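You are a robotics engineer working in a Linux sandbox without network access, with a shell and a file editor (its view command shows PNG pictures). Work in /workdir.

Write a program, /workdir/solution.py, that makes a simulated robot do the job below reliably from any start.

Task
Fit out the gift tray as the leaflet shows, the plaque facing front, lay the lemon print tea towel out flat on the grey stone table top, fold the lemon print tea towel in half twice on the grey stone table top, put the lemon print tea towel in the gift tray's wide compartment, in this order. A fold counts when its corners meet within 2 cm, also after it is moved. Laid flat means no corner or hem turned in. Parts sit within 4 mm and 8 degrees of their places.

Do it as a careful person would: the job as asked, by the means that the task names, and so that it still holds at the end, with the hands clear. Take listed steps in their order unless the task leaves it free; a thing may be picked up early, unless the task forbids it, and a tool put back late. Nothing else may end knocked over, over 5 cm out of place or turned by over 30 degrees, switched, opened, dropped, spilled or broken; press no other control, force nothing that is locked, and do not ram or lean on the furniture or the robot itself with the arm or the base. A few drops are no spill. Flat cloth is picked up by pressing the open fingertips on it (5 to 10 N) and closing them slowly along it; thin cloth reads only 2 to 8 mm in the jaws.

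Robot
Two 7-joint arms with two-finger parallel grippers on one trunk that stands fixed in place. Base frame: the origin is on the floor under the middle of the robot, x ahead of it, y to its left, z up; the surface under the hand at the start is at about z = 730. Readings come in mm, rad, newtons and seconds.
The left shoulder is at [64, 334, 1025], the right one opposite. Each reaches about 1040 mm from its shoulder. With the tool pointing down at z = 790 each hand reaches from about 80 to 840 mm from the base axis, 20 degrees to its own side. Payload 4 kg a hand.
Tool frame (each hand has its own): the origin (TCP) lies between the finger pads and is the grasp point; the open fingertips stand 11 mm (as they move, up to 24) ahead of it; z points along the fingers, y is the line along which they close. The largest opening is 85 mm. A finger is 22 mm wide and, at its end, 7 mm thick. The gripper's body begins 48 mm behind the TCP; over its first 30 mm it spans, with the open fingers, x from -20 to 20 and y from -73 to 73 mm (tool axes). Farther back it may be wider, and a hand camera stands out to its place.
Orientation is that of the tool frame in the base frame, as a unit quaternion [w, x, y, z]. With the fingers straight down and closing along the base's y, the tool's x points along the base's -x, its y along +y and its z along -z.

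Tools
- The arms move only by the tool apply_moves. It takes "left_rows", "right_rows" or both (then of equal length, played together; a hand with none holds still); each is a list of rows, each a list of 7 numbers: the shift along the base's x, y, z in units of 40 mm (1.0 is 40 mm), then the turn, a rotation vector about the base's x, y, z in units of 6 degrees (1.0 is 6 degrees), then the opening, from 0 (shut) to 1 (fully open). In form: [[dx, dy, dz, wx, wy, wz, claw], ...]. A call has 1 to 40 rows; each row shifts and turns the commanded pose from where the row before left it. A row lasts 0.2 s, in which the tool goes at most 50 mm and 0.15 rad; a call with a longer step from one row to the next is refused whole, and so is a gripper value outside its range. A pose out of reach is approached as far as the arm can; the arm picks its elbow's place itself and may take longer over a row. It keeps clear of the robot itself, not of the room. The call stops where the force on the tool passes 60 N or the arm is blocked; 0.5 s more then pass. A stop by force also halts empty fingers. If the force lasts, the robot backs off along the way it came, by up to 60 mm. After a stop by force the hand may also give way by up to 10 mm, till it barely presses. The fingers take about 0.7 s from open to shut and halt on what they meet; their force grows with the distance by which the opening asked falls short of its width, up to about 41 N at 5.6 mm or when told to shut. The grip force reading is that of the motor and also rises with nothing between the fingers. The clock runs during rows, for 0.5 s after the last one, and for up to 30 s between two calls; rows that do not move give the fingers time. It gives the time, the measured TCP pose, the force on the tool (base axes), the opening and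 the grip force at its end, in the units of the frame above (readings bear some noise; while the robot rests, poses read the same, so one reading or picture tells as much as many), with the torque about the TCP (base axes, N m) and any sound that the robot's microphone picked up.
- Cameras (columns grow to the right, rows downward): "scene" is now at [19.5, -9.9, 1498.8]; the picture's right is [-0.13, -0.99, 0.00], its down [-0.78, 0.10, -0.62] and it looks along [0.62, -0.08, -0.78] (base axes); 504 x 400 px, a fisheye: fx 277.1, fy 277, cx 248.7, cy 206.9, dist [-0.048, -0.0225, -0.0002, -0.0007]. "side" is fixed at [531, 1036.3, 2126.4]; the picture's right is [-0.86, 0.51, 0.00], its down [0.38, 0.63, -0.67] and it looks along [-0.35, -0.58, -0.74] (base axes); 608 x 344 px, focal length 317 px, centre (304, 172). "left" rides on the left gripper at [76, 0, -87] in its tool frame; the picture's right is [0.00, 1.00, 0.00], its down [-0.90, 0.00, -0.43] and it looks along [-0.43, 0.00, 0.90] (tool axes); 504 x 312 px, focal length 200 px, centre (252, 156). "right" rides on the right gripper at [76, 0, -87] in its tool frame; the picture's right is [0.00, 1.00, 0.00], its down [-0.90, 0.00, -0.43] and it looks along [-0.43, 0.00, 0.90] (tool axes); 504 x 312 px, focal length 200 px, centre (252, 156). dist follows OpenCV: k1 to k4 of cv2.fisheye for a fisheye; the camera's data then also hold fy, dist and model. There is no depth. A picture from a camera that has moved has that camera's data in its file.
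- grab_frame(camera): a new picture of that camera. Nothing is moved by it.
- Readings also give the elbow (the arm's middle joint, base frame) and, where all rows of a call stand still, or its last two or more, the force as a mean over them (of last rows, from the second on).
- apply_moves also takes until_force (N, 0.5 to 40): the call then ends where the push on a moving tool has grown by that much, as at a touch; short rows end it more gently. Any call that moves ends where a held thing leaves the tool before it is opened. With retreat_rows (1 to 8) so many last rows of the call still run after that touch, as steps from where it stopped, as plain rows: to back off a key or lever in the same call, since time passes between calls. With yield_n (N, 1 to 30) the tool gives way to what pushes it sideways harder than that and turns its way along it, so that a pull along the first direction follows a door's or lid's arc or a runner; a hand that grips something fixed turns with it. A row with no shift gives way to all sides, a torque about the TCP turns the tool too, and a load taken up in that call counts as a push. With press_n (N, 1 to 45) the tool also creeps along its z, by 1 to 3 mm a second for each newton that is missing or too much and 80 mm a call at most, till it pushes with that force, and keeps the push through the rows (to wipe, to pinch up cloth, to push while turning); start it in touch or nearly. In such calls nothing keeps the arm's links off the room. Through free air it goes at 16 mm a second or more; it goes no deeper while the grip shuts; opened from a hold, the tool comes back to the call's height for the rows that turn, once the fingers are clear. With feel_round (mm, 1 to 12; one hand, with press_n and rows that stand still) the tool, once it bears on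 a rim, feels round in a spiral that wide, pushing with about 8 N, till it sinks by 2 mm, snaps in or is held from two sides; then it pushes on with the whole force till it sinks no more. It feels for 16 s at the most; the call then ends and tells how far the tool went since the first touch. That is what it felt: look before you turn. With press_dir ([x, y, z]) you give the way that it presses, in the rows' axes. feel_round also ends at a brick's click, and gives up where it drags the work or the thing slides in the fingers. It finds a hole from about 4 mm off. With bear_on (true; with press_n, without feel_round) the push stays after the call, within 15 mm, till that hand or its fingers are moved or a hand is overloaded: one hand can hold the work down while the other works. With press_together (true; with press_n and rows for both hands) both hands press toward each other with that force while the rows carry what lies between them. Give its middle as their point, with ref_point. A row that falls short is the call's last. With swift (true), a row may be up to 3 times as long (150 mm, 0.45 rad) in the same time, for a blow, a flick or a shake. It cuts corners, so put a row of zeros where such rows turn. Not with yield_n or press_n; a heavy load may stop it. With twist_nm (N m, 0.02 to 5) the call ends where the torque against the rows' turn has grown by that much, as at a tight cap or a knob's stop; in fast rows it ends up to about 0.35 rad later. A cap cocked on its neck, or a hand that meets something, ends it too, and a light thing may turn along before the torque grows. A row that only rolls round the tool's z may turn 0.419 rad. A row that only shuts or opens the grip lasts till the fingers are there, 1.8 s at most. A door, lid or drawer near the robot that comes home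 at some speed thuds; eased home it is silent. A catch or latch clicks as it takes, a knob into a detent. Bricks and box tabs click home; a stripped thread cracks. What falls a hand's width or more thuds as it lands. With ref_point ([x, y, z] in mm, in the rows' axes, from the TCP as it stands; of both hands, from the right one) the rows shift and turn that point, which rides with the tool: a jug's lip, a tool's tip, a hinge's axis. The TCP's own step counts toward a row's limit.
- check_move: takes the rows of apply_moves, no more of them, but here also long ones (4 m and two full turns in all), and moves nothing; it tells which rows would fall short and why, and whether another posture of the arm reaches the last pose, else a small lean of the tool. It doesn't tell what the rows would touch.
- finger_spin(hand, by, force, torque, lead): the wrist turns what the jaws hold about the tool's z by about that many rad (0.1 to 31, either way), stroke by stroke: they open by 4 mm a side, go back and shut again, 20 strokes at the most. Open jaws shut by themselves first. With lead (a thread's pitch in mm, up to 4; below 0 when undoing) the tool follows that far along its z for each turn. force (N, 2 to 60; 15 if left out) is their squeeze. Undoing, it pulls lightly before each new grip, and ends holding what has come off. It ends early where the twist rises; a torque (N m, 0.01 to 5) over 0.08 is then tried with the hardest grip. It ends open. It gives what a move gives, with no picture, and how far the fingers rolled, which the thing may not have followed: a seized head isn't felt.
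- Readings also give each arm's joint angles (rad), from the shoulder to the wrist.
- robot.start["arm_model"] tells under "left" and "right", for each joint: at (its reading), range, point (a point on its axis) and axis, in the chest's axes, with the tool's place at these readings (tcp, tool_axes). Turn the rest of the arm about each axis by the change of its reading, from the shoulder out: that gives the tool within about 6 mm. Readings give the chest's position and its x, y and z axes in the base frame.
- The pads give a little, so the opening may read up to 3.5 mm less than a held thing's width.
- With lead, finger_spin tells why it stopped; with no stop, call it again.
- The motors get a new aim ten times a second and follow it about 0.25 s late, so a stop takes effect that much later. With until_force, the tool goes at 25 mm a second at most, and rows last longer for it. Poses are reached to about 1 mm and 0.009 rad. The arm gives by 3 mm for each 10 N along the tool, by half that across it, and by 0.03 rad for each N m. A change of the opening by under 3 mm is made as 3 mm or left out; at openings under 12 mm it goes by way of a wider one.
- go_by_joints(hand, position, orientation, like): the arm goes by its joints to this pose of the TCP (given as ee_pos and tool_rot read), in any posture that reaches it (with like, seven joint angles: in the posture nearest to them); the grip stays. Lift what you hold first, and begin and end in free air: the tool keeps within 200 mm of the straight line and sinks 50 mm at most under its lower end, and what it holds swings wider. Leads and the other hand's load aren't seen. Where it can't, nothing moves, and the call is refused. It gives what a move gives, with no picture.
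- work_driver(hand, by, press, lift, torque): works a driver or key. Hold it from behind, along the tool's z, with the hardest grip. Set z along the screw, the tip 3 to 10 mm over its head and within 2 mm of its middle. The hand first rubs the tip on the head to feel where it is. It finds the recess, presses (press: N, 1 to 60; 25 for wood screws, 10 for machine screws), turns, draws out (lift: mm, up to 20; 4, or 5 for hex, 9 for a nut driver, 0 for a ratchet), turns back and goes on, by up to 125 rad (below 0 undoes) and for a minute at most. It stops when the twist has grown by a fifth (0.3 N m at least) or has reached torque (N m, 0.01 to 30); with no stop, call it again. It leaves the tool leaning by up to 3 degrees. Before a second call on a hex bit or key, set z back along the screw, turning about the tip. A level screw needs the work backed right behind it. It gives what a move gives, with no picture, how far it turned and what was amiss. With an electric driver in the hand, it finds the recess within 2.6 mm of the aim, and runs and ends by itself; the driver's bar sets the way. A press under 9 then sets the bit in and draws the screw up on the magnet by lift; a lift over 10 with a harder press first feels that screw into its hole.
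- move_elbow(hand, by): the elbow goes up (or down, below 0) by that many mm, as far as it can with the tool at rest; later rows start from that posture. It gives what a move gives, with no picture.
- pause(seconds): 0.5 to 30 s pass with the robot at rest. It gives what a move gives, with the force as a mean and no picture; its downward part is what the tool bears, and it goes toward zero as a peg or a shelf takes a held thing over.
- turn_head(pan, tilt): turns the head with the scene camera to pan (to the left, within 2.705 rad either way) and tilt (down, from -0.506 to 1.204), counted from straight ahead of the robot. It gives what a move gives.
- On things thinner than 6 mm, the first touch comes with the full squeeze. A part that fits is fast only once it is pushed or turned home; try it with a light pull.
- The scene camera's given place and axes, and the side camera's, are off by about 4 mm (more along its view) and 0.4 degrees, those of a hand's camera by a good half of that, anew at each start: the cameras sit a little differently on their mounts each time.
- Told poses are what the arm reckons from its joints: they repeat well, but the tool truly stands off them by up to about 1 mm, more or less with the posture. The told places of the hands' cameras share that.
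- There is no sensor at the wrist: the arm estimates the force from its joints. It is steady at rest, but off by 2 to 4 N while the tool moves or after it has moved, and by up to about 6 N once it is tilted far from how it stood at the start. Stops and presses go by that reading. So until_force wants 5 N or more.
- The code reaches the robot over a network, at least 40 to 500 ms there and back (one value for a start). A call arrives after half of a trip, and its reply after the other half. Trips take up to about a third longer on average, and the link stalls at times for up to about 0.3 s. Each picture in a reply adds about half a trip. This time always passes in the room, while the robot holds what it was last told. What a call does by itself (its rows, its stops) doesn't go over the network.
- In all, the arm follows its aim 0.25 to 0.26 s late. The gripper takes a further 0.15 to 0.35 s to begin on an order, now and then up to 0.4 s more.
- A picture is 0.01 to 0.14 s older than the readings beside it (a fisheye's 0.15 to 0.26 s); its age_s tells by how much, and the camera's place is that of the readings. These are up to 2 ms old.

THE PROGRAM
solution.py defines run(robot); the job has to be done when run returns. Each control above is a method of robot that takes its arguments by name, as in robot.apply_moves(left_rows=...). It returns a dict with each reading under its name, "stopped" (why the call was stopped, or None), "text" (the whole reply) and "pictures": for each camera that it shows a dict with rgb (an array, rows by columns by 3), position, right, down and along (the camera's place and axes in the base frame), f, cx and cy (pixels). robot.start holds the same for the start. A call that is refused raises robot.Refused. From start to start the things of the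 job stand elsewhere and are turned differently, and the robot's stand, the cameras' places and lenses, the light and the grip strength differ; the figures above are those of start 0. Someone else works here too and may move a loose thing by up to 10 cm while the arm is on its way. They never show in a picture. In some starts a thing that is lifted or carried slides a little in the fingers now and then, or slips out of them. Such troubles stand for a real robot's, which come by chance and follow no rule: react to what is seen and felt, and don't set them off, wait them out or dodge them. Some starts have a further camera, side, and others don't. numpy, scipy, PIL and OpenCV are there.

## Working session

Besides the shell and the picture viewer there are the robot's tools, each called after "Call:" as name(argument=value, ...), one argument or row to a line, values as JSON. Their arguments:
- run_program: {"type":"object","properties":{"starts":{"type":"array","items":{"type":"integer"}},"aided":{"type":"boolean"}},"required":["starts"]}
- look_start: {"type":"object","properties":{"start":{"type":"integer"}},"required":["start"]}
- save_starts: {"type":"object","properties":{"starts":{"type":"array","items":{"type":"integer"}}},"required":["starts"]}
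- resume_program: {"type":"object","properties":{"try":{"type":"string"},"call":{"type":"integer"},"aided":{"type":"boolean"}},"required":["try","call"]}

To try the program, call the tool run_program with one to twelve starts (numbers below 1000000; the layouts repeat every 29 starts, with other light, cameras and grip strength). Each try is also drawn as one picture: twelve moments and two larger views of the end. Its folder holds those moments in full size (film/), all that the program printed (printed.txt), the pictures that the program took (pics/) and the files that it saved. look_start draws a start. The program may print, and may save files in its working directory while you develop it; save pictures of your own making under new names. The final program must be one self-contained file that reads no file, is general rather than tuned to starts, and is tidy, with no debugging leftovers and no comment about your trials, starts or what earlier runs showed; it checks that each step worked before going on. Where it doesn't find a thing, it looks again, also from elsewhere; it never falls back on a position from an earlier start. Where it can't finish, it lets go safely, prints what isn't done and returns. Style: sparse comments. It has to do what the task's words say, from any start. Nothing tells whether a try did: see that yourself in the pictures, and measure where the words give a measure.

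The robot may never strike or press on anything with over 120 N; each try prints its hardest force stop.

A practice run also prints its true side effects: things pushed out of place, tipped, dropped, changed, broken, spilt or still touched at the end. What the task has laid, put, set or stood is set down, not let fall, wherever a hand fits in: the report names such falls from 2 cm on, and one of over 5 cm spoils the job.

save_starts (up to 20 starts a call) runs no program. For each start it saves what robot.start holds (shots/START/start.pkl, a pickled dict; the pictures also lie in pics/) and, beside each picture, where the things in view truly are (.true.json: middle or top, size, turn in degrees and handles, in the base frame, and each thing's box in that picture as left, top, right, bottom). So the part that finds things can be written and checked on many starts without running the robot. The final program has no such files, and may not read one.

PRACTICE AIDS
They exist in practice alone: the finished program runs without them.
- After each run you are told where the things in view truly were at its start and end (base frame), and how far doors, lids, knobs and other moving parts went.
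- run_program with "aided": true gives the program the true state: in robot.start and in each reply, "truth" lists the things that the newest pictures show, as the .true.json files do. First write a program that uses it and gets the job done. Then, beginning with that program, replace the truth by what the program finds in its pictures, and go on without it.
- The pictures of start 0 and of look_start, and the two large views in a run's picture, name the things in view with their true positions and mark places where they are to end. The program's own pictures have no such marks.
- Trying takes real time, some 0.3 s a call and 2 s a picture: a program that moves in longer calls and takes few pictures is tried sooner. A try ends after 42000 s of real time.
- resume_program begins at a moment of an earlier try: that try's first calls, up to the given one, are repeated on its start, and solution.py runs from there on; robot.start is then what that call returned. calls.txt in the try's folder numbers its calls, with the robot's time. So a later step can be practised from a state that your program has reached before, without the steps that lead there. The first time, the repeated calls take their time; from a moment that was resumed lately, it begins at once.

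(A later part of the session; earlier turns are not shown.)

```bash
cd /workdir && cat src/v_fold.py src/t_cloth.py; cat exp_head.py exp_towel.py
```

```text
class Folder(Spreader):
    """Folds the spread towel: lifted along its middle line, the halves hang evenly and are laid down together."""

    def best_pinch(self, h, point, closing, opening):
        options = [(*self.pinch_cost(h, point, yaw, opening), yaw) for yaw in heading(closing) + np.array([90, -90])]
        cost, pose, yaw = min(options, key=lambda o: o[0] + (wrap(o[2] - self.arm[h].azimuth(point)) / 140) ** 4)
        if cost == np.inf:
            raise Trouble(f"the {h} hand does not reach the towel")
        return pose

    def fold_ways(self, tips, yaws, top, lay, hang):
        """From the pinches at both ends of the fold up to the hang over top, and down till the fold lies along the y axis of lay."""
        line, middle = tips["left"] - tips["right"], (tips["left"] + tips["right"]) / 2
        first, last = (wrap(2 * (place.yaw - self.bed.yaw)) / 2 + wrap(self.bed.yaw + 90 - heading(line)) for place in (top, lay))
        run = norm(lay.origin - top.origin)
        stops = [(middle + t * (top.origin - middle), rise * (hang + 55), t * first)
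                 for t, rise in [(0.03, 0.5), (0.15, 0.85), (0.3, 1), (0.5, 1), (0.7, 1), (0.85, 1), (0.95, 1), (0.99, 1)] + [(1, 1)] * 8]
        stops += [(top.origin + ahead / run * (lay.origin - top.origin), height, first + ahead / run * (last - first))
                  for ahead, height in self.drape(0, run, hang)]
        return {h: [(at(centre + SIDE[h] * turn(UP, swing) @ line / 2, self.floor() + height), yaws[h] + swing)
                    for centre, height, swing in stops] for h in HANDS}

    def fold_plan(self, tips, lays, hang, opening):
        best, ridge = (np.inf, None, None, None), heading(tips["left"] - tips["right"])
        for pair in ((180, 0), (0, 180), (180, 180), (0, 0)):
            yaws = dict(zip(HANDS, ridge + np.array(pair)))
            pinches = {h: self.pinch_cost(h, tips[h], yaws[h], opening, aside(tips[h], tips[other(h)])) for h in HANDS}
            gap = self.apart({h: pose for h, (_, pose) in pinches.items()})
            for rank, (top, lay) in enumerate(lays if gap > 20 else []):
                cost = sum(cost for cost, _ in pinches.values()) + rank / 2 + 2 * max(0, 1 - gap / 60)
                if cost < best[0]:
                    ways = self.fold_ways(tips, yaws, top, lay, hang - opening / 2)
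                    best = min(best, (cost + self.way_cost(ways), pinches, ways, lay), key=lambda plan: plan[0])
        return best

    def fold(self, tips, lays, hang, opening, least, force):
        """Folds along the line between two points; gives the frame of the new fold, or None if a pinch misses."""
        cost, pinches, ways, lay = self.fold_plan(tips, lays, hang, opening)
        if cost == np.inf:
            raise Trouble("the hands do not reach the fold")
        for h in HANDS[::-1]:
            if self.pinch(h, pinches[h][1], opening, force=force) < least:
                self.let_go([o for o in HANDS if self.width(o) < 20], opening, dict.fromkeys(HANDS, 0))
                return None
        self.carry(ways, 24)
        self.let_go(HANDS, 26)
        return lay

    def first_lays(self):
        top = Place(self.bed.out([self.run_out - 10, 0, 0]), self.bed.yaw)
        lays = [Place(self.bed.out([40 - self.run_out + 210 * np.sin(np.radians(a)), 28, 0]), self.bed.yaw + 180 - a)
                for a in (28, 22, 34, 40, 15)]
        next_cost = lambda lay: self.fold_plan({h: lay.out([SIDE[h] * 64 - 55, 0, 0]) for h in HANDS}, self.second_lays(), LONG / 2, 60)[0]
        return [(top, lay) for lay in sorted(lays, key=lambda lay: max(next_cost(lay), 0.9))]

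    def second_lays(self):
        return [tuple(Place(self.bed.out([sense * u, v, 0]), self.bed.yaw + 90 - 90 * sense) for u in (15 - self.run_out, 120))
                for v in (110, 60) for sense in (-1, 1)]

    def first_fold(self, cloth, opening=50.0):
        """Lengthwise; the strip is laid down at a slant, so that both hands reach its middle."""
        corners = sorted((nook.tip for nook in cloth.corners), key=lambda tip: -self.bed.into(tip)[1])
        ends, middle = [np.mean(corners[:2], 0), np.mean(corners[2:], 0)], np.mean(corners, 0)
        tips = {h: end + 15 * unit(middle - end) for h, end in zip(HANDS, ends)}
        return self.fold(tips, self.first_lays(), SHORT / 2, opening, 1.5, 7)

    def second_fold(self, cloth, opening=60.0, force=9.0):
        frame, size = cloth.box()
        across = frame.R[:, np.argmin(size)]
        across = across * np.sign(across @ (self.bed.R @ [-1, 1, 0]))
        tips = {h: frame.origin + SIDE[h] * (size.min() / 2 - 16) * across for h in HANDS}
        return self.fold(tips, self.second_lays(), LONG / 2, opening, 1.5, force)

    def put_in_tray(self, cloth, lay, opening=56.0, force=9.0):
        """Pinches the pack at its last fold and drapes it along the wide compartment."""
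        frame, size = cloth.box()
        ahead = frame.R[:, 0] * np.sign(frame.R[:, 0] @ lay.R[:, 0])
        line = cloth.outline - frame.origin
        edge = (line @ ahead)[abs(line @ frame.R[:, 1]) < 14].max()
        point = frame.origin + (edge - opening / 2 - 10) * ahead
        pose = self.best_pinch("right", point, ahead, opening)
        slide = -opening / 2 * np.sign(direction(split(pose[1])[0] + 90) @ ahead)
        if self.pinch("right", pose, opening, slide, force) < 1.5:
            self.let_go(["right"], opening, {"right": slide})
            return False
        p, yaw = self.tip("right"), self.yaw("right")
        hang, options = size[0] / 2 + (p - frame.origin) @ ahead, []
        for sense in (1, -1):
            lay = Place(self.tray.out([-45, 0, 6]), self.tray.yaw + 90 * sense)
            end = hang - LONG / 4 + 2
            start = -LONG / 4 - 14
            top = lay.out([start, 0, hang + 70])
            swing = self.swing("right", p, yaw, top, yaw + lay.yaw - heading(ahead))
            off = abs(wrap(swing - lay.yaw + heading(ahead)))
            way = [(p - 0.3 * hang * ahead + 0.6 * hang * UP, yaw), (p - 0.6 * hang * ahead + (hang + 90) * UP, yaw)]
            way += [(at(way[1][0] + t * (top - way[1][0]), way[1][0][2]), yaw + t * swing) for t in (0.33, 0.67, 1)]
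            way += [(top, yaw + swing)] * 8 + [(lay.out([a, 0, z]), yaw + swing) for a, z in self.drape(start, end, hang)]
            options.append((self.way_cost({"right": way}) + off / 5, way))
        self.carry({"right": min(options, key=lambda o: o[0])[1]}, 24)
        self.let_go(["right"], opening, {"right": slide})
        return True


LONG, SHORT = 450.0, 320.0
HEM = 13.0
STITCH = 3.0


def left_of(d):
    return np.cross(UP, d)


def unburnt(pic):
    """The picture with what is too bright for the camera counted as very bright."""
    colour = pic["colour"].copy()
    burnt = pic["rgb"][..., :2].min(-1) >= 249
    colour[burnt] *= np.maximum(1.35 / colour[burnt, :1], 1)
    return dict(pic, colour=colour)


def cloth_mask(colour, usable, step):
    """The towel and its stripe. Where glare takes the cream away, cloth is what is lighter than the table nearby."""
    light, yellow, red = tints(colour, 0.7)
    cream = opened((yellow > 0.13) & (red < 0.045) & (light > 0.3) & usable, 1)
    lemon = opened((yellow > 0.45) & (red < 0.03 + 0.08 * yellow) & usable, 1)
    bare = (usable & ~near(cream | (yellow < -0.16), 35 / step) & (light > 0.6)).astype(np.float32)
    ground = cv2.GaussianBlur(colour[..., 0] * bare, (0, 0), 25 / step) + 1e-4
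    ground /= cv2.GaussianBlur(bare, (0, 0), 25 / step) + 1e-4
    bright = (colour[..., 0] > 1.13 * np.maximum(ground, 1)) & usable
    around = cv2.morphologyEx(colour[..., 0], cv2.MORPH_CLOSE, disc(9 / step))
    stripe = (yellow < 0.03) & (colour[..., 0] < 0.72 * around) & closed(cream | bright, 9 / step)
    stripe |= (yellow < -0.2) & usable & near(cream | bright, 7 / step)
    glare = bright & (near(stripe, 11 / step) | near(lemon, 24 / step))
    parts = [b for b in blobs(closed(cream | stripe | lemon | glare, 2)) if (b & lemon).sum() > 300 / step ** 2]
    if not parts:
        raise Trouble("the towel is not in view")
    mask = opened(ndimage.binary_fill_holes(parts[0]), 2)
    return mask, stripe & mask


def outline_of(sheet, mask):
    """Evenly spaced points round a mask, with the mask to their left."""
    rim = max(cv2.findContours(mask.astype(np.uint8), cv2.RETR_EXTERNAL, cv2.CHAIN_APPROX_NONE)[0], key=len)
    line = sheet.point(ndimage.gaussian_filter1d(rim[:, 0, ::-1].astype(float), 1.5, axis=0, mode="wrap"))
    if np.cross(line, np.roll(line, -1, 0))[:, 2].sum() < 0:
        line = line[::-1]
    line = np.vstack([line, line[:1]])
    arc = np.r_[0, np.cumsum(np.linalg.norm(np.diff(line, axis=0), axis=1))]
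    return np.stack([np.interp(np.arange(0, arc[-1], STITCH), arc, line[:, i]) for i in range(3)], 1)


class Nook:
    """A point of the outline with the ways onward and back from it; true for a corner of the towel itself."""

    def __init__(self, index, tip, onward, back, true):
        self.index, self.tip, self.onward, self.back, self.true = index, tip, onward, back, true
        self.inward = unit(onward + back + 0.2 * left_of(onward - back))


class Side:
    """A stretch of hem on the outline, with the cloth to its left."""

    def __init__(self, first, last, length):
        self.first, self.last, self.length = first, last, length
        self.corners = first.true + last.true
        self.short = length < SHORT + 25 and self.corners == 2


class Cloth:
    """The towel as it shows from above: its outline, where that is a hem with its blue stripe, and its corners."""

    def __init__(self, sheet, colour, seen, allowed):
        self.sheet, self.colour, self.seen = sheet, colour, seen
        self.mask, self.stripe = cloth_mask(colour, seen & allowed, sheet.step)
        self.area = self.mask.sum() * sheet.step ** 2
        self.middle = sheet.points[self.mask].mean(0)
        self.depth = cv2.distanceTransform(self.mask.astype(np.uint8), cv2.DIST_L2, 5) * sheet.step
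        self.outline = outline_of(sheet, self.mask)
        way = unit(self.shifted(4) - self.shifted(-4))
        inside = self.outline + np.arange(5, 22, 1.5)[:, None, None] * left_of(way)
        striped = sheet.sample(self.stripe, inside).max(0) > 0.4
        self.hemmed = ndimage.uniform_filter1d(striped.astype(float), 11, mode="wrap") > 0.55
        a, b = unit(self.outline - self.shifted(-13)), unit(self.shifted(13) - self.outline)
        self.bend = np.degrees(np.arctan2(np.cross(a, b)[:, 2], (a * b).sum(1)))
        peaks = (self.bend > 52) & (self.bend == ndimage.maximum_filter1d(self.bend, 41, mode="wrap"))
        self.tips = [self.nook_at(k, True) for k in np.flatnonzero(peaks)]
        self.corners = [nook for nook in self.tips if nook.true]

    def shifted(self, count):
        return np.roll(self.outline, -count, 0)

    def nook_at(self, k, peak=False):
        n, runs = len(self.outline), (np.arange(3, 24), -np.arange(3, 24))
        ways = [unit(self.outline[(k + run[15:]) % n].mean(0) - self.outline[(k + run[:5]) % n].mean(0)) for run in runs]
        true = peak and min(self.hemmed[(k + run) % n].mean() for run in runs) > 0.7
        return Nook(k, self.outline[k], *ways, bool(true))

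    def nook(self, score):
        """The tip at the point of the outline that scores highest."""
        k = int(np.argmax(score))
        tip = min(self.tips, key=lambda nook: norm(nook.tip - self.outline[k]), default=None)
        return tip if tip and norm(tip.tip - self.outline[k]) < 25 else self.nook_at(k)

    def best_tip(self, score):
        """The tip that scores highest; a corner of the towel that lies clear of other layers counts for more."""
        def worth(nook):
            clear = self.bend[(nook.index + np.arange(-22, 23)) % len(self.bend)].min() > -40
            return score[nook.index] + nook.true * (25 + 90 * clear)
        return max(self.corners + [self.nook(score)], key=worth)

    def sides(self):
        """The hems that run from a corner to the next one, or as far as they show."""
        n, found = len(self.outline), []
        for corner in self.corners:
            for sense in (1, -1):
                ahead = (corner.index + sense * np.arange(8, int(1.05 * LONG / STITCH))) % n
                ends = ~self.hemmed[ahead] | (self.bend[ahead] < -45) | np.isin(ahead, [t.index for t in self.tips])
                if ends.any():
                    k = ahead[ends.argmax()]
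                    end = self.nook(np.arange(n) == k)
                    if sense > 0 or not end.true:
                        pair = (corner, end)[::sense]
                        found.append(Side(*pair, (pair[1].index - pair[0].index) % n * STITCH))
        return [side for side in found if side.length > 220 and norm(side.last.tip - side.first.tip) > 0.8 * side.length]

    def room_for(self, nook, closing, opening, margin=2.0):
        """The point nearest to a tip at which both open fingertips stand on the cloth, or None."""
        grid = np.stack(np.meshgrid(np.arange(-90, 91, 2.0), np.arange(-90, 91, 2.0), [0.0]), -1).reshape(-1, 3)
        feet = np.array([s * (opening / 2 + 6) * closing + t * 9 * left_of(closing) for s in (-1, 1) for t in (-1, 1)])
        depth = self.sheet.sample(self.depth, nook.tip + grid[:, None] + feet).min(1)
        far = np.where(depth > margin, np.linalg.norm(grid, axis=1), np.inf)
        return nook.tip + grid[far.argmin()] if far.min() < np.inf else None

    def box(self):
        """The least rectangle round the outline: its frame, with y the axis nearer to the base's y, and its size."""
        middle, size, angle = cv2.minAreaRect(self.outline[:, :2].astype(np.float32))
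        quarters = int(round(angle / 90))
        return Place(at(middle, self.middle[2]), angle - 90 * quarters), np.roll(size, quarters)

    def blunt(self, corner):
        """How far a corner stays behind the point where its two hems would meet."""
        n = len(self.outline)
        a, b = (self.outline[(corner.index + run) % n].mean(0) for run in (np.arange(8, 24), -np.arange(8, 24)))
        normals = np.array([left_of(corner.onward), left_of(corner.back)])[:, :2]
        meet = np.linalg.lstsq(normals, [normals[0] @ a[:2], normals[1] @ b[:2]], rcond=None)[0]
        return float((corner.tip[:2] - meet) @ corner.inward[:2])

    def lies_flat(self):
        if len(self.corners) != 4 or self.hemmed.mean() < 0.98 or self.area < 0.92 * LONG * SHORT:
            return False
        sides = sorted(norm(a.tip - b.tip) for a, b in zip(self.corners, self.corners[1:] + self.corners[:1]))
        return min(np.divide(sides, [SHORT, SHORT, LONG, LONG])) > 0.9 and max(map(self.blunt, self.corners)) < 10
import time,pickle
LOG=[]; TRUTH={}
_call=Rig.call
OUT=open('out.txt','w')
def P(*a): print(*a,file=OUT,flush=True)
def call(self,name,**a):
    t=time.time(); r=_call(self,name,**a)
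    for o in r.get('truth') or []: TRUTH[o['name']]=o
    LOG.append((name,a,{k:v for k,v in r.items() if k!='pictures'},time.time()-t))
    if name=='grab_frame': pickle.dump(LOG,open('log.pkl','wb'))
    odd=[l[:130] for l in r['text'].split('\n') if 'short' in l or ('stopped' in l and 'as was asked' not in l)]
    if odd and name!='check_move': P('  !',len(LOG),odd)
    return r
Rig.call=call
def thing(g,n):
    for o in g.robot.start.get('truth') or []: TRUTH.setdefault(o['name'],o)
    for t in TRUTH.values():
        if n in t['name']: return t
NAMES={'divider':'tray divider','plaque':'gift plaque','candle':'citrus candle','green cup':'green gift cup','yellow cup':'yellow gift cup','blue cup':'blue gift cup'}
def err(a,b): return np.r_[b.into(a.origin)[:2],wrap(a.yaw-b.yaw)].round(1).tolist() if a is not None else None
def plc(o): return Place(at(o['centre'],730),o['yaw'])
def true_place(g,part):
    o=thing(g,NAMES[part.name]); return Place(o['centre'],o['yaw']-(90 if part is PLAQUE else 0),o['tilt'] if o['tilt']>10 else 0)
def L(v,n=1): return np.round(v,n).tolist()
T0=time.time()
def guarded(f):
    def run(robot):
        try: f(robot)
        except Exception:
            import traceback; P(traceback.format_exc()[-450:])
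        pickle.dump(LOG,open('log.pkl','wb'))
    return run
def tw(g): return thing(g,'towel')
def cor(g): return np.array(tw(g)['own_corners'])
T0=time.time()
def say(g,m):
    P('%s c=%d t=%.0f r=%.0f'%(m,len(LOG),g.now['time'],time.time()-T0),(g.table.into(cor(g))).round().astype(int).tolist(),tw(g)['lies_open'],g.width('left'),g.width('right'))
def show_cloth(c,extra=()):
    im=np.clip(c.colour*150,0,255).astype(np.uint8)[...,::-1].copy(); im[~c.seen]//=3
    ix=lambda p:tuple(int(v) for v in np.round(c.sheet.index(p)[::-1]))
    for p,h in zip(c.outline,c.hemmed):
        if not h: cv2.circle(im,ix(p),1,(255,0,255),-1)
    for n in c.tips: cv2.circle(im,ix(n.tip),7,(0,0,255) if n.true else (255,255,255),2)
    for p in extra: cv2.drawMarker(im,ix(np.array(p)),(0,0,0),cv2.MARKER_TILTED_CROSS,9,1)
    return im
def calls():
    return len(LOG)
class Dev(TrayDev,Folder):
    n=0; im=None
    def frame(s,c):
        r=super().frame(c); f=lambda p:(p.origin.tolist(),p.yaw)
        if s.bed: LOG[-1][2]['state']=dict(table=f(s.table),tray=f(s.tray),board=f(s.board),leaflet=f(s.leaflet),bed=f(s.bed),run_out=float(s.run_out),mount=s.mount.tolist(),grey={k:v.tolist() for k,v in s.grey.items()})
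        return r
    def save(s):
        cv2.imwrite('cloth_%02d.png'%s.n,s.im[::-1,::-1])
    def cloth_seen(s,*a,**k):
        c=super().cloth_seen(*a,**k); s.n+=1; s.last=c; s.im=show_cloth(c,cor(s)); s.save()
        q=c.corners; say(s,'S%d%s a=%.2f n=%d'%(s.n,a[0][0],c.area/LONG/SHORT,len(q))+(' %s %s hem=%.2f'%([round(norm(a.tip-b.tip)) for a,b in zip(q,q[1:]+q[:1])],[round(c.blunt(k)) for k in q],c.hemmed.mean()) if len(q)==4 else ''))
        return c
    def pinch(s,h,pose,*a,**k):
        if s.im is not None:
            tip=pose[0]+TIP*pose[1][:,2]; ix=lambda p:tuple(int(v) for v in np.round(s.last.sheet.index(p)[::-1]))
            o=(a[0] if a else PINCH)/2+3
            for e in (o,-o): cv2.line(s.im,ix(tip+e*pose[1][:,1]-11*unit(at(pose[1][:,0],0))),ix(tip+e*pose[1][:,1]+11*unit(at(pose[1][:,0],0))),(255,0,0) if h=='left' else (0,0,0),3)
            s.save()
        w=super().pinch(h,pose,*a,**k); P('   pinch',h,w,'lean %.0f'%np.degrees(norm(split(pose[1])[1])),'z %.0f'%(s.pos(h)[2]+TIP*s.rot(h)[2,2]),'c=%d'%calls()); return w
    def carry(s,ways,*a,**k):
        r=None
        try: r=super().carry(ways,*a,**k); return r
        except Trouble as e: P('   carry failed',e); raise
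        finally: P('   carried',[s.width(h) for h in ways],'span %.0f'%norm(s.tip('left')-s.tip('right')) if len(ways)>1 else '','taut' if r else '')
    def shake_out(s,holds,sense):
        P('   shake',{1:'away',-1:'toward'}[sense],[int(holds[h].nook.true) for h in HANDS]); super().shake_out(holds,sense)
    def put_down(s):
        import traceback; P('   put_down',traceback.format_exc().split('\n')[-2][11:]); super().put_down()
def gaps(g):
    c=cor(g); return sorted(round(norm(c[i]-c[j])) for i in range(4) for j in range(i))
class Again:
    def __init__(s,robot):
        s.r=robot; s.start=dict(robot.start); s.start.update(robot.pause(seconds=0.5)); now=dict(s.start); s.start.update(STATE['start']); s.now=now
        s.start['pictures']={'scene':{'position':np.array([20,0,1499.])}}; s.start['truth']=robot.start.get('truth')
    def __getattr__(s,k): return getattr(s.r,k)
def resumed(robot,cls=Dev):
    r=Again(robot); g=cls(r); g.now.update(r.now); S=STATE
    g.set_table(Place(*S['table'])); g.set_tray(Place(*S['tray'])); g.set_board(Place(*S['board'])); g.leaflet=Place(*S['leaflet'])
    g.solids["leaflet"]=[easel(g.leaflet,(-215,-104,-50),(215,96,270),26)]; g.mount=np.array(S['mount'],float); g.grey={k:np.array(v) for k,v in S['grey'].items()}
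    if 'bed' in S:
        g.bed,g.run_out=Place(*S['bed']),S['run_out']
        for p in PARTS: g.note(p,g.seat(p))
    else: g.choose_bed()
    return g
```

```bash
cd /workdir && cat src/e_see.py src/f_fit.py src/g_scene.py
```

```text
class Sheet:
    """A level grid for pictures drawn from straight above."""

    def __init__(self, place, low, high, step):
        self.place, self.low, self.step = place, np.array(low, float), step
        a, b = np.meshgrid(*(np.arange(low[i], high[i], step) for i in (0, 1)), indexing="ij")
        self.points = place.out(np.stack([a, b, 0 * a], -1))

    def index(self, p):
        return (self.place.into(p)[..., :2] - self.low) / self.step

    def point(self, index):
        flat = np.asarray(index, float) * self.step + self.low
        return self.place.out(np.concatenate([flat, 0 * flat[..., :1]], -1))

    def sample(self, image, p):
        index = self.index(p)
        values = ndimage.map_coordinates(np.asarray(image, np.float32), index.reshape(-1, 2).T, order=1)
        return values.reshape(index.shape[:-1])

    def glare(self, colour):
        return cv2.GaussianBlur(colour[..., 2], (0, 0), 16 / self.step)

    def draw(self, pics, height=0.0):
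        """Colours at this height, each from the picture that shows the spot best, and where there are any."""
        points = self.points + height * UP
        colour, best = np.ones(points.shape, np.float32), np.zeros(points.shape[:2])
        for pic in pics:
            uv = project(pic, points).astype(np.float32)
            line = pic["position"] - points
            far = np.linalg.norm(line, axis=-1)
            worth = cv2.remap(pic["free"], uv[..., 0], uv[..., 1], cv2.INTER_NEAREST) * (line[..., 2] / far) ** 2 / far
            seen = cv2.remap(pic["colour"], uv[..., 0], uv[..., 1], cv2.INTER_CUBIC, borderMode=cv2.BORDER_REPLICATE)
            if len(pics) > 1:
                worth /= 1 + 60 * np.maximum(self.glare(seen) - 1.08, 0)
            colour[worth > best] = seen[worth > best]
            best = np.maximum(best, worth)
        return np.maximum(colour, 0.01), best > 0


def pixels(pic):
    rows, columns = pic["rgb"].shape[:2]
    return np.stack(np.meshgrid(np.arange(columns), np.arange(rows)), -1)


def free_of(pic, points, radii):
    """The pixels that none of these spheres cover."""
    small = rays(pic, pixels(pic)[1::3, 1::3])
    small /= np.linalg.norm(small, axis=-1, keepdims=True)
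    line = points - pic["position"]
    far = np.linalg.norm(line, axis=-1)
    outside = far > radii + 12
    reach = np.cos(np.arcsin(radii[outside] / far[outside]))
    free = ~(small @ (line / far[:, None])[outside].T > reach).any(-1)
    free = cv2.erode(free.astype(np.uint8), np.ones((3, 3)))
    return cv2.resize(free, pic["rgb"].shape[1::-1], interpolation=cv2.INTER_NEAREST)


def grey_of(rgb):
    """The commonest nearly grey colour among these pixels."""
    rgb = rgb[(rgb.min(-1) > 40) & (rgb.max(-1) < 250)].astype(float)
    cast = np.log(rgb[:, [0, 2]] / rgb[:, [1]])
    middle = np.zeros(2)
    for radius in (0.22, 0.12, 0.07, 0.05):
        near = np.linalg.norm(cast - middle, axis=1) < radius
        if near.sum() < 50:
            return np.full(3, 150.0)
        middle = np.median(cast[near], 0)
    return np.median(rgb[near], 0)


def tints(colour, blur=0.0):
    """How light, how much more yellow than blue, and how much more red than green."""
    r, g, b = np.moveaxis(cv2.GaussianBlur(colour, (0, 0), blur) if blur else colour, -1, 0)
    light = (r + g + b) / 3
    return light, ((r + g) / 2 - b) / (light + 0.05), (r - g) / (r + g + 0.1)


def disc(radius):
    r = max(int(round(radius)), 1)
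    return cv2.getStructuringElement(cv2.MORPH_ELLIPSE, (2 * r + 1, 2 * r + 1))


def opened(mask, radius):
    return cv2.morphologyEx(mask.astype(np.uint8), cv2.MORPH_OPEN, disc(radius)) > 0


def closed(mask, radius):
    return cv2.morphologyEx(mask.astype(np.uint8), cv2.MORPH_CLOSE, disc(radius)) > 0


def near(mask, pixels_off):
    return cv2.distanceTransform((~mask).astype(np.uint8), cv2.DIST_L2, 5) <= pixels_off


def blobs(mask, least=1):
    """The connected parts of a mask, the largest first."""
    labels, _ = ndimage.label(mask)
    sizes = np.bincount(labels.ravel())[1:]
    return [labels == i + 1 for i in np.argsort(-sizes)[:25] if sizes[i] >= least]


class Seer(Mover):
    """Adds to each picture its colours relative to the table's grey, and what the arms leave free."""

    def __init__(self, robot):
        super().__init__(robot)
        self.grey = {}

    def prepared(self, camera, pic):
        pic = dict(pic)
        for key in ("position", "right", "down", "along"):
            pic[key] = np.array(pic[key], float)
        points, radii = [], []
        for h in HANDS:
            (p, R), hand = self.pose(h), hand_balls(self.width(h))
            hand = hand[(hand[:, 2] > -90) | (h != camera)]
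            points.append(hand[:, :3] @ R.T + p)
            radii.append(hand[:, 3] + (2 if h == camera else 8))
            if h != camera:
                joints = [p - HAND_LENGTH * R[:, 2], self.now[h + "_elbow"], self.arm[h].shoulder]
                points += [np.linspace(a, b, 12) for a, b in zip(joints, joints[1:])]
                radii.append(np.full(24, 58.0))
        pic["free"] = free_of(pic, np.vstack(points), np.concatenate(radii))
        spots = on_level(pic, pixels(pic)[::3, ::3], self.floor())
        bare = (box(self.table, (20, -570, -5), (600, 570, 5))(spots) < 0) & (self.room(spots + UP) > 20)
        rgb = pic["rgb"][::3, ::3][bare & (pic["free"][::3, ::3] > 0)]
        if camera not in self.grey:
            self.grey[camera] = grey_of(rgb)
        colour = rgb / self.grey[camera]
        grey = colour[np.ptp(colour, axis=1) < 0.07 * colour[:, 1], 1]
        level = np.median(grey) if len(grey) > 500 else 1.0
        pic["colour"] = (pic["rgb"] / self.grey[camera] / level).astype(np.float32)
        return pic

    def frame(self, camera):
        return self.prepared(camera, super().frame(camera))


def sampled(image, uv):
    """Values of an image at pixels; 0 outside it."""
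    flat = uv.reshape(-1, 2).astype(np.float32)
    padded = np.resize(flat, (-(-len(flat) // 1024), 1024, 2))
    return cv2.remap(np.asarray(image, np.float32), padded, None, cv2.INTER_LINEAR).ravel()[:len(flat)].reshape(uv.shape[:-1])


def ramp(value, low, high):
    return np.clip((value - low) / (high - low), 0, 1)


def grid_of(*axes):
    return np.stack(np.meshgrid(*axes, indexing="ij"), -1).reshape(-1, len(axes)).astype(float)


def turns(axis, degrees):
    return Rotation.from_rotvec(np.radians(degrees)[:, None] * np.asarray(axis, float)).as_matrix()


def laid_out(guesses, points):
    """Points as they lie in each of the frames (x, y, yaw)."""
    return points @ turns(UP, guesses[:, 2]).transpose(0, 2, 1) + (guesses * [1, 1, 0])[:, None]


def best_of(score, guesses):
    values = np.concatenate([score(part) for part in np.array_split(guesses, len(guesses) // 1500 + 1)])
    return guesses[values.argmax()]


def climb(score, guess, steps, halvings=4):
    """Pattern search for the highest score; gives the place and the score."""
    moves = grid_of(*[(0, -step, step) for step in steps])
    for _ in range(40):
        values = score(guess + moves)
        guess = guess + moves[values.argmax()]
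        if values.argmax() == 0:
            moves, halvings = moves / 2, halvings - 1
            if halvings < 0:
                break
    return guess, float(values.max())


def edge(a, b, normal, count):
    """Probes (point, normal) along a straight edge."""
    return np.c_[np.linspace(a, b, count), np.tile(unit(normal), (count, 1))]


def rectangle(middle, half, counts, outward=1):
    probes = []
    for axis, sign in ((0, 1), (0, -1), (1, 1), (1, -1)):
        out, along = sign * np.eye(3)[axis], np.eye(3)[1 - axis] * (half[1 - axis] - 2)
        probes.append(edge(middle + out * half[axis] - along, middle + out * half[axis] + along, outward * out, counts[axis]))
    return np.vstack(probes)


def contrast(views, place, probes, reach):
    """Scores frames (x, y, yaw within place) by how the images fall across the probes."""
    sides = np.vstack([probes[:, :3] - reach * probes[:, 3:], probes[:, :3] + reach * probes[:, 3:]])

    def score(guesses):
        points, total = place.out(laid_out(guesses, sides)), 0
        for pic, image in views:
            uv = project(pic, points).reshape(len(guesses), 2, -1, 2)
            values = sampled(image, uv)
            total = total + (np.tanh(3 * (values[:, 0] - values[:, 1])) * sampled(pic["free"], uv).min(1)).mean(1)
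        return total / len(views)
    return score


def falls(pic, image, points, normals, reach):
    """Where along each normal the image falls most steeply, and whether it does so clearly and in full view."""
    steps = np.linspace(-reach, reach, 33)
    uv = project(pic, points[:, None] + steps[:, None] * normals[:, None])
    values = sampled(image, uv)
    fall = -ndimage.gaussian_filter1d(values, 2.0, axis=1, order=1, mode="nearest")
    peak = np.maximum(fall - 0.7 * fall.max(1, keepdims=True), 1e-12) * (abs(np.arange(33) - fall.argmax(1)[:, None]) < 6)
    offsets = peak @ steps / peak.sum(1)
    return offsets, (sampled(pic["free"], uv).min(1) > 0.99) & (fall.max(1) > 0.012) & (abs(offsets) < 0.8 * reach)


def snapped(views, place, probes, reaches):
    """Moves a frame till its probes lie on edges; gives it with each view's edge points and which of them fit."""
    for reach in reaches:
        points, normals = place.out(probes[:, :3]), probes[:, 3:] @ place.R.T
        offsets, clear = map(np.array, zip(*(falls(pic, image, points, normals, reach) for pic, image in views)))
        slope = np.c_[normals[:, :2], np.radians(np.cross(points - place.origin, normals)[:, 2])]
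        shift = np.zeros(3)
        for scale in (1, 0.5, 0.25, 0.15, 0.15):
            weight = clear / (1 + ((offsets - slope @ shift) / (scale * reach)) ** 2) ** 2
            shift = np.linalg.solve(slope.T * weight.sum(0) @ slope + 0.3 * np.eye(3), slope.T @ (weight * offsets).sum(0))
        place = Place(place.origin + at(shift, 0), place.yaw + shift[2])
    return place, points + offsets[..., None] * normals, clear & (abs(offsets - slope @ shift) < 0.25 * reach)


LEVEL = 730.0
TABLE_DEEP, TABLE_HALF = 800.0, 600.0
TABLE_EDGES = np.vstack([edge([0, -560, 0], [0, 560, 0], [-1, 0, 0], 29), edge([30, TABLE_HALF, 0], [700, TABLE_HALF, 0], [0, 1, 0], 16)])
LEAFLET_EDGES = np.vstack([edge([-195, -96, 3], [195, -96, 3], [0, -135, -262], 10),
                           edge([-210, -85, 24], [-210, 20, 228], [-1, 0, 0], 8), edge([210, -85, 24], [210, 20, 228], [1, 0, 0], 6)])
BOARD_HALF, BOARD_TOP = np.array([85.0, 140.0]), 8.0
BOARD_EDGES = rectangle(6 * UP, BOARD_HALF, (22, 14))
TRAY_FLOOR, INSERT_TOP, TRAY_TOP = 6.0, 18.0, 36.0
RINGS = {"blue": (100, -98), "yellow": (100, -40), "green": (100, 18), "orange": (100, 76)}
RING_RADIUS = 23.2
SLOT, GROOVES = (100, 116), (54, 0)
TRAY_EDGES = np.vstack([np.r_[at(ring, INSERT_TOP) + RING_RADIUS * direction(a), -direction(a)]
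                        for ring in RINGS.values() for a in range(0, 360, 10)])
HUES = {"blue": (238, 42, 0.18), "green": (115, 42, 0.18), "yellow": (53, 13, 0.4), "orange": (29, 12, 0.66),
        "wood": (27, 14, 0.25)}


def likeness(colour, name, saturation=None):
    """From 0 to 1: how much each pixel has the named colour."""
    if name == "brown":
        r, g, b = np.moveaxis(np.log(cv2.GaussianBlur(colour, (0, 0), 0.8) + 0.03), -1, 0)
        return ramp(r - g, 0.09, 0.21) * ramp(r - 2 * g + b - 0.06 * np.maximum(r, -1), -0.04, 0.04) * ramp(g - b, -0.04, 0.04)
    hue, width, least = HUES[name]
    least = saturation or least
    hsv = cv2.cvtColor(colour, cv2.COLOR_RGB2HSV)
    return ramp(-abs(wrap(hsv[..., 0] - hue)), -1.2 * width, -0.8 * width) * ramp(hsv[..., 1], least - 0.1, least + 0.1)


def stone(colour):
    light, yellow, red = tints(colour)
    return ramp(-np.hypot(yellow, 3 * red), -0.45, -0.08) * ramp(light, 0.35, 0.8)


def remounted(pic, mount):
    """The picture with its camera shifted (mm) and turned (degrees) in its own axes."""
    axes = np.array([pic["right"], pic["down"], pic["along"]])
    right, down, along = Rotation.from_rotvec(np.radians(mount[3:])).as_matrix() @ axes
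    return dict(pic, position=pic["position"] + mount[:3] @ axes, right=right, down=down, along=along)


class Surveyor(Seer):
    """Finds the table and what stands on it."""

    def __init__(self, robot):
        super().__init__(robot)
        self.table = Place([250, -250, LEVEL], 0)
        self.tray = self.board = None
        self.mount = np.zeros(6)

    def frame(self, camera):
        pic = super().frame(camera)
        return remounted(pic, self.mount) if camera == "right" else pic

    def gaze(self, target):
        line = target - self.robot.start["pictures"]["scene"]["position"]
        self.call("turn_head", pan=float(np.radians(heading(line))), tilt=float(min(np.arctan2(-line[2], norm(line[:2])), 1.2)))
        return self.frame("scene")

    def table_in(self, pics):
        views, base = [(pic, stone(pic["colour"])) for pic in pics], Place(LEVEL * UP, 0)
        guesses = grid_of(np.arange(100, 450, 25), np.arange(-750, 400, 25), np.arange(-21, 22, 3))
        guess = best_of(contrast(views, base, TABLE_EDGES[::2], 35), guesses)
        guess, _ = climb(contrast(views, base, TABLE_EDGES, 16), guess, (12, 12, 1.5), 2)
        place, _, fits = snapped(views, Place(at(guess, LEVEL), guess[2]), TABLE_EDGES, (24, 14))
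        return place if min(fits.any(0)[:29].sum(), fits.any(0)[29:].sum()) > 5 else None

    def set_table(self, place):
        """The table stands in a corner of the room; in front of it, the side wall has a door."""
        self.table = place
        self.solids["room"] = [box(place, (-2000, -1500, -800), (2000, -TABLE_HALF, 2000)),
                               box(place, (-2000, -1500, -800), (-80, 160 - TABLE_HALF, 2000)),
                               box(place, (TABLE_DEEP - 40, -1500, -800), (2000, 2000, 2000))]

    def leaflet_in(self, pics):
        views = [(pic, np.log(np.clip(ndimage.grey_closing(pic["colour"][..., 0], 5), 0.7, 2))) for pic in pics]
        guesses = grid_of(np.arange(420, 721, 20), np.arange(-440, 441, 20), np.arange(-130, -49, 8))
        guess = best_of(contrast(views, self.table, LEAFLET_EDGES, 18), guesses)
        guess, _ = climb(contrast(views, self.table, LEAFLET_EDGES, 14), guess, (8, 8, 3), 1)
        guess, score = climb(contrast(views, self.table, LEAFLET_EDGES, 7), guess, (6, 6, 2), 2)
        return Place(self.table.out(at(guess, 0)), self.table.yaw + guess[2]), score

    def tray_in(self, pic):
        """Looks for the row of coloured rings; a ring with its part in it counts half."""
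        middle = on_level(pic, [pic["cx"], 0.75 * pic["cy"]], self.floor())
        sheet = Sheet(Place(middle, 0), (-330, -330), (330, 330), 3)
        colour, seen = sheet.draw([pic], INSERT_TOP)
        radius = 3 * np.hypot(*np.mgrid[-11:12, -11:12])
        ring, around = abs(radius - 19.5) < 3.5, abs(radius - 29) < 3.5
        maps = [cv2.filter2D(likeness(colour, name, 0.35) * seen, -1, ring / ring.sum() - around / around.sum()) for name in RINGS]
        maps = [np.minimum(m, 0.6) * cv2.filter2D(stone(colour) * seen, -1, around / around.sum()) for m in maps]
        best = (-np.inf,)
        for yaw in range(0, 360, 2):
            shifts = Place([0, 0, 0], yaw).out([at(ring, 0) for ring in RINGS.values()]) / sheet.step
            total = sum(np.roll(m, -np.round(shift[:2]).astype(int), (0, 1)) for m, shift in zip(maps, shifts))
            best = max(best, (total.max(), total.argmax(), yaw))
        return self.tray_near(pic, Place(sheet.point(np.unravel_index(best[1], seen.shape)), best[2]))

    def tray_near(self, pic, place):
        return snapped([(pic, pic["colour"].min(-1))], place, TRAY_EDGES, (7, 5, 4))

    def board_in(self, pic):
        sheet = Sheet(self.table, (5, 15 - TABLE_HALF), (600, TABLE_HALF - 20), 3)
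        colour, seen = sheet.draw([pic], BOARD_TOP)
        self.solids.pop("board", None)
        wood = (likeness(colour, "wood") > 0.5) & seen & (self.room(sheet.points + UP, ("tray", "leaflet")) > 60)
        for blob in blobs(closed(opened(wood, 2), 4), 2000)[:1]:
            views, middle = [(pic, likeness(pic["colour"], "wood"))], Place(sheet.points[blob].mean(0), self.table.yaw)
            guesses = grid_of(np.arange(-42, 43, 7), np.arange(-42, 43, 7), np.arange(-180, 0, 4))
            guess = best_of(contrast(views, middle, BOARD_EDGES[::2], 9), guesses)
            place, _, fits = snapped(views, Place(middle.out(at(guess, 0)), middle.yaw + guess[2]), BOARD_EDGES, (14, 8))
            if fits.mean() > 0.4:
                return place
        return None

    def set_tray(self, place):
        self.tray = place
        blocks = [((-150, -138), (150, 138), TRAY_FLOOR), ((58, -138), (150, 138), INSERT_TOP),
                  ((-150, -138), (-142, 138), TRAY_TOP), ((142, -138), (150, 138), TRAY_TOP),
                  ((-150, -138), (150, -130), TRAY_TOP), ((-150, 130), (150, 138), TRAY_TOP)]
        self.solids["tray"] = [box(place, (*low, -50), (*high, top)) for low, high, top in blocks]

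    def follow_tray(self, pic):
        """Tells whether the tray shows about where it was."""
        place, _, fits = self.tray_near(pic, self.tray)
        if fits.mean() > 0.3:
            self.set_tray(place)
        return fits.mean() > 0.3

    def set_board(self, place):
        self.board = place
        blocks = [(-BOARD_HALF, BOARD_HALF, BOARD_TOP), ((46, -112), (74, -84), 20), ((46, 84), (74, 112), 20),
                  ((-66, 108), (10, 136), 20)]
        self.solids["board"] = [box(place, (*low, -50), (*high, top)) for low, high, top in blocks]

    def overview(self, v, u=220, yaw=0):
        yaws = self.table.yaw + yaw + np.array([0, -15, 15, -30, 30, -45, 45, -60, 60])
        return self.look("right", self.table.out([u, v, 0]), 400, yaws, 12)

    def find_tray(self):
        for v, u in ((-380, 190), (-300, 300), (0, 220), (380, 220)):
            pic = self.overview(v, u)
            place, _, fits = self.tray_in(pic)
            if fits.mean() > (0.6 if self.tray is None else 0.3):
                self.set_tray(place)
                return pic
        raise Trouble("the tray is not to be seen")

    def find_board(self, last=None):
        first = 385 if last is None else self.table.into(last)[1]
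        for v, u, yaw in ((first, 190, 85), (300, 280, 60), (0, 220, 0), (-380, 220, 0)):
            pic = self.overview(v, u, yaw)
            place = self.board_in(pic)
            if place:
                self.set_board(place)
                return pic
        raise Trouble("the board with the parts is not to be seen")

    def survey(self):
        """Gives a picture of the board."""
        self.park("left", 55)
        scenes = []
        for pan in (-20, 0, -45):
            scenes.append(self.gaze(at(560 * direction(pan), LEVEL)))
            table = self.table_in(scenes)
            if table:
                break
        else:
            raise Trouble("the table is not to be seen")
        self.set_table(table)
        pics = [self.find_tray()]
        scenes.append(self.gaze(table.out([400, -150, 0])))
        pics.append(self.find_board())
        scenes.append(self.frame("scene"))
        self.set_table(snapped([(pic, stone(pic["colour"])) for pic in pics], table, TABLE_EDGES, (30, 12, 8))[0])
        self.leaflet = self.leaflet_in(scenes)[0]
        self.solids["leaflet"] = [easel(self.leaflet, (-215, -104, -50), (215, 96, 270), 26)]
        self.calibrate(pics[0])
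        pic = remounted(pics[1], self.mount)
        self.set_board(self.board_in(pic) or self.board)
        return pic

    def calibrate(self, overview):
        """Learns how the right camera sits on its mount by looking at the rings with the hand turned several ways."""
        p, pics = self.tray.out([45, 0, 125]), [overview]
        yaws = sorted(self.tray.yaw + np.arange(0, 360, 90), key=lambda yaw: wrap(yaw - self.arm["right"].azimuth(p)))
        for yaw in yaws:
            if self.cost("right", p, tool(yaw), JAW) < 2.5:
                self.travel("right", p, tool(yaw))
                pics.append(self.frame("right"))
        marks, rings = [], TRAY_EDGES[:, :3] + RING_RADIUS * TRAY_EDGES[:, 3:]
        for pic in pics:
            _, points, fits = self.tray_in(pic)
            marks.append((pic, project(pic, points[fits]), rings[fits[0]]))

        def misses(x):
            tray = self.tray.inner(at(x[6:8], 0), x[8])
            spots = [on_level(remounted(pic, x[:6]), uv, self.floor() + INSERT_TOP) - tray.out(ring) for pic, uv, ring in marks]
            return np.r_[np.linalg.norm(np.vstack(spots), axis=1) - RING_RADIUS - x[9], x[:3] / 3, x[3:6] * 3, x[9] * 3]
        x = least_squares(misses, np.zeros(10), loss="soft_l1").x
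        self.mount = x[:6]
        self.set_tray(self.tray.inner(at(x[6:8], 0), x[8]))
```

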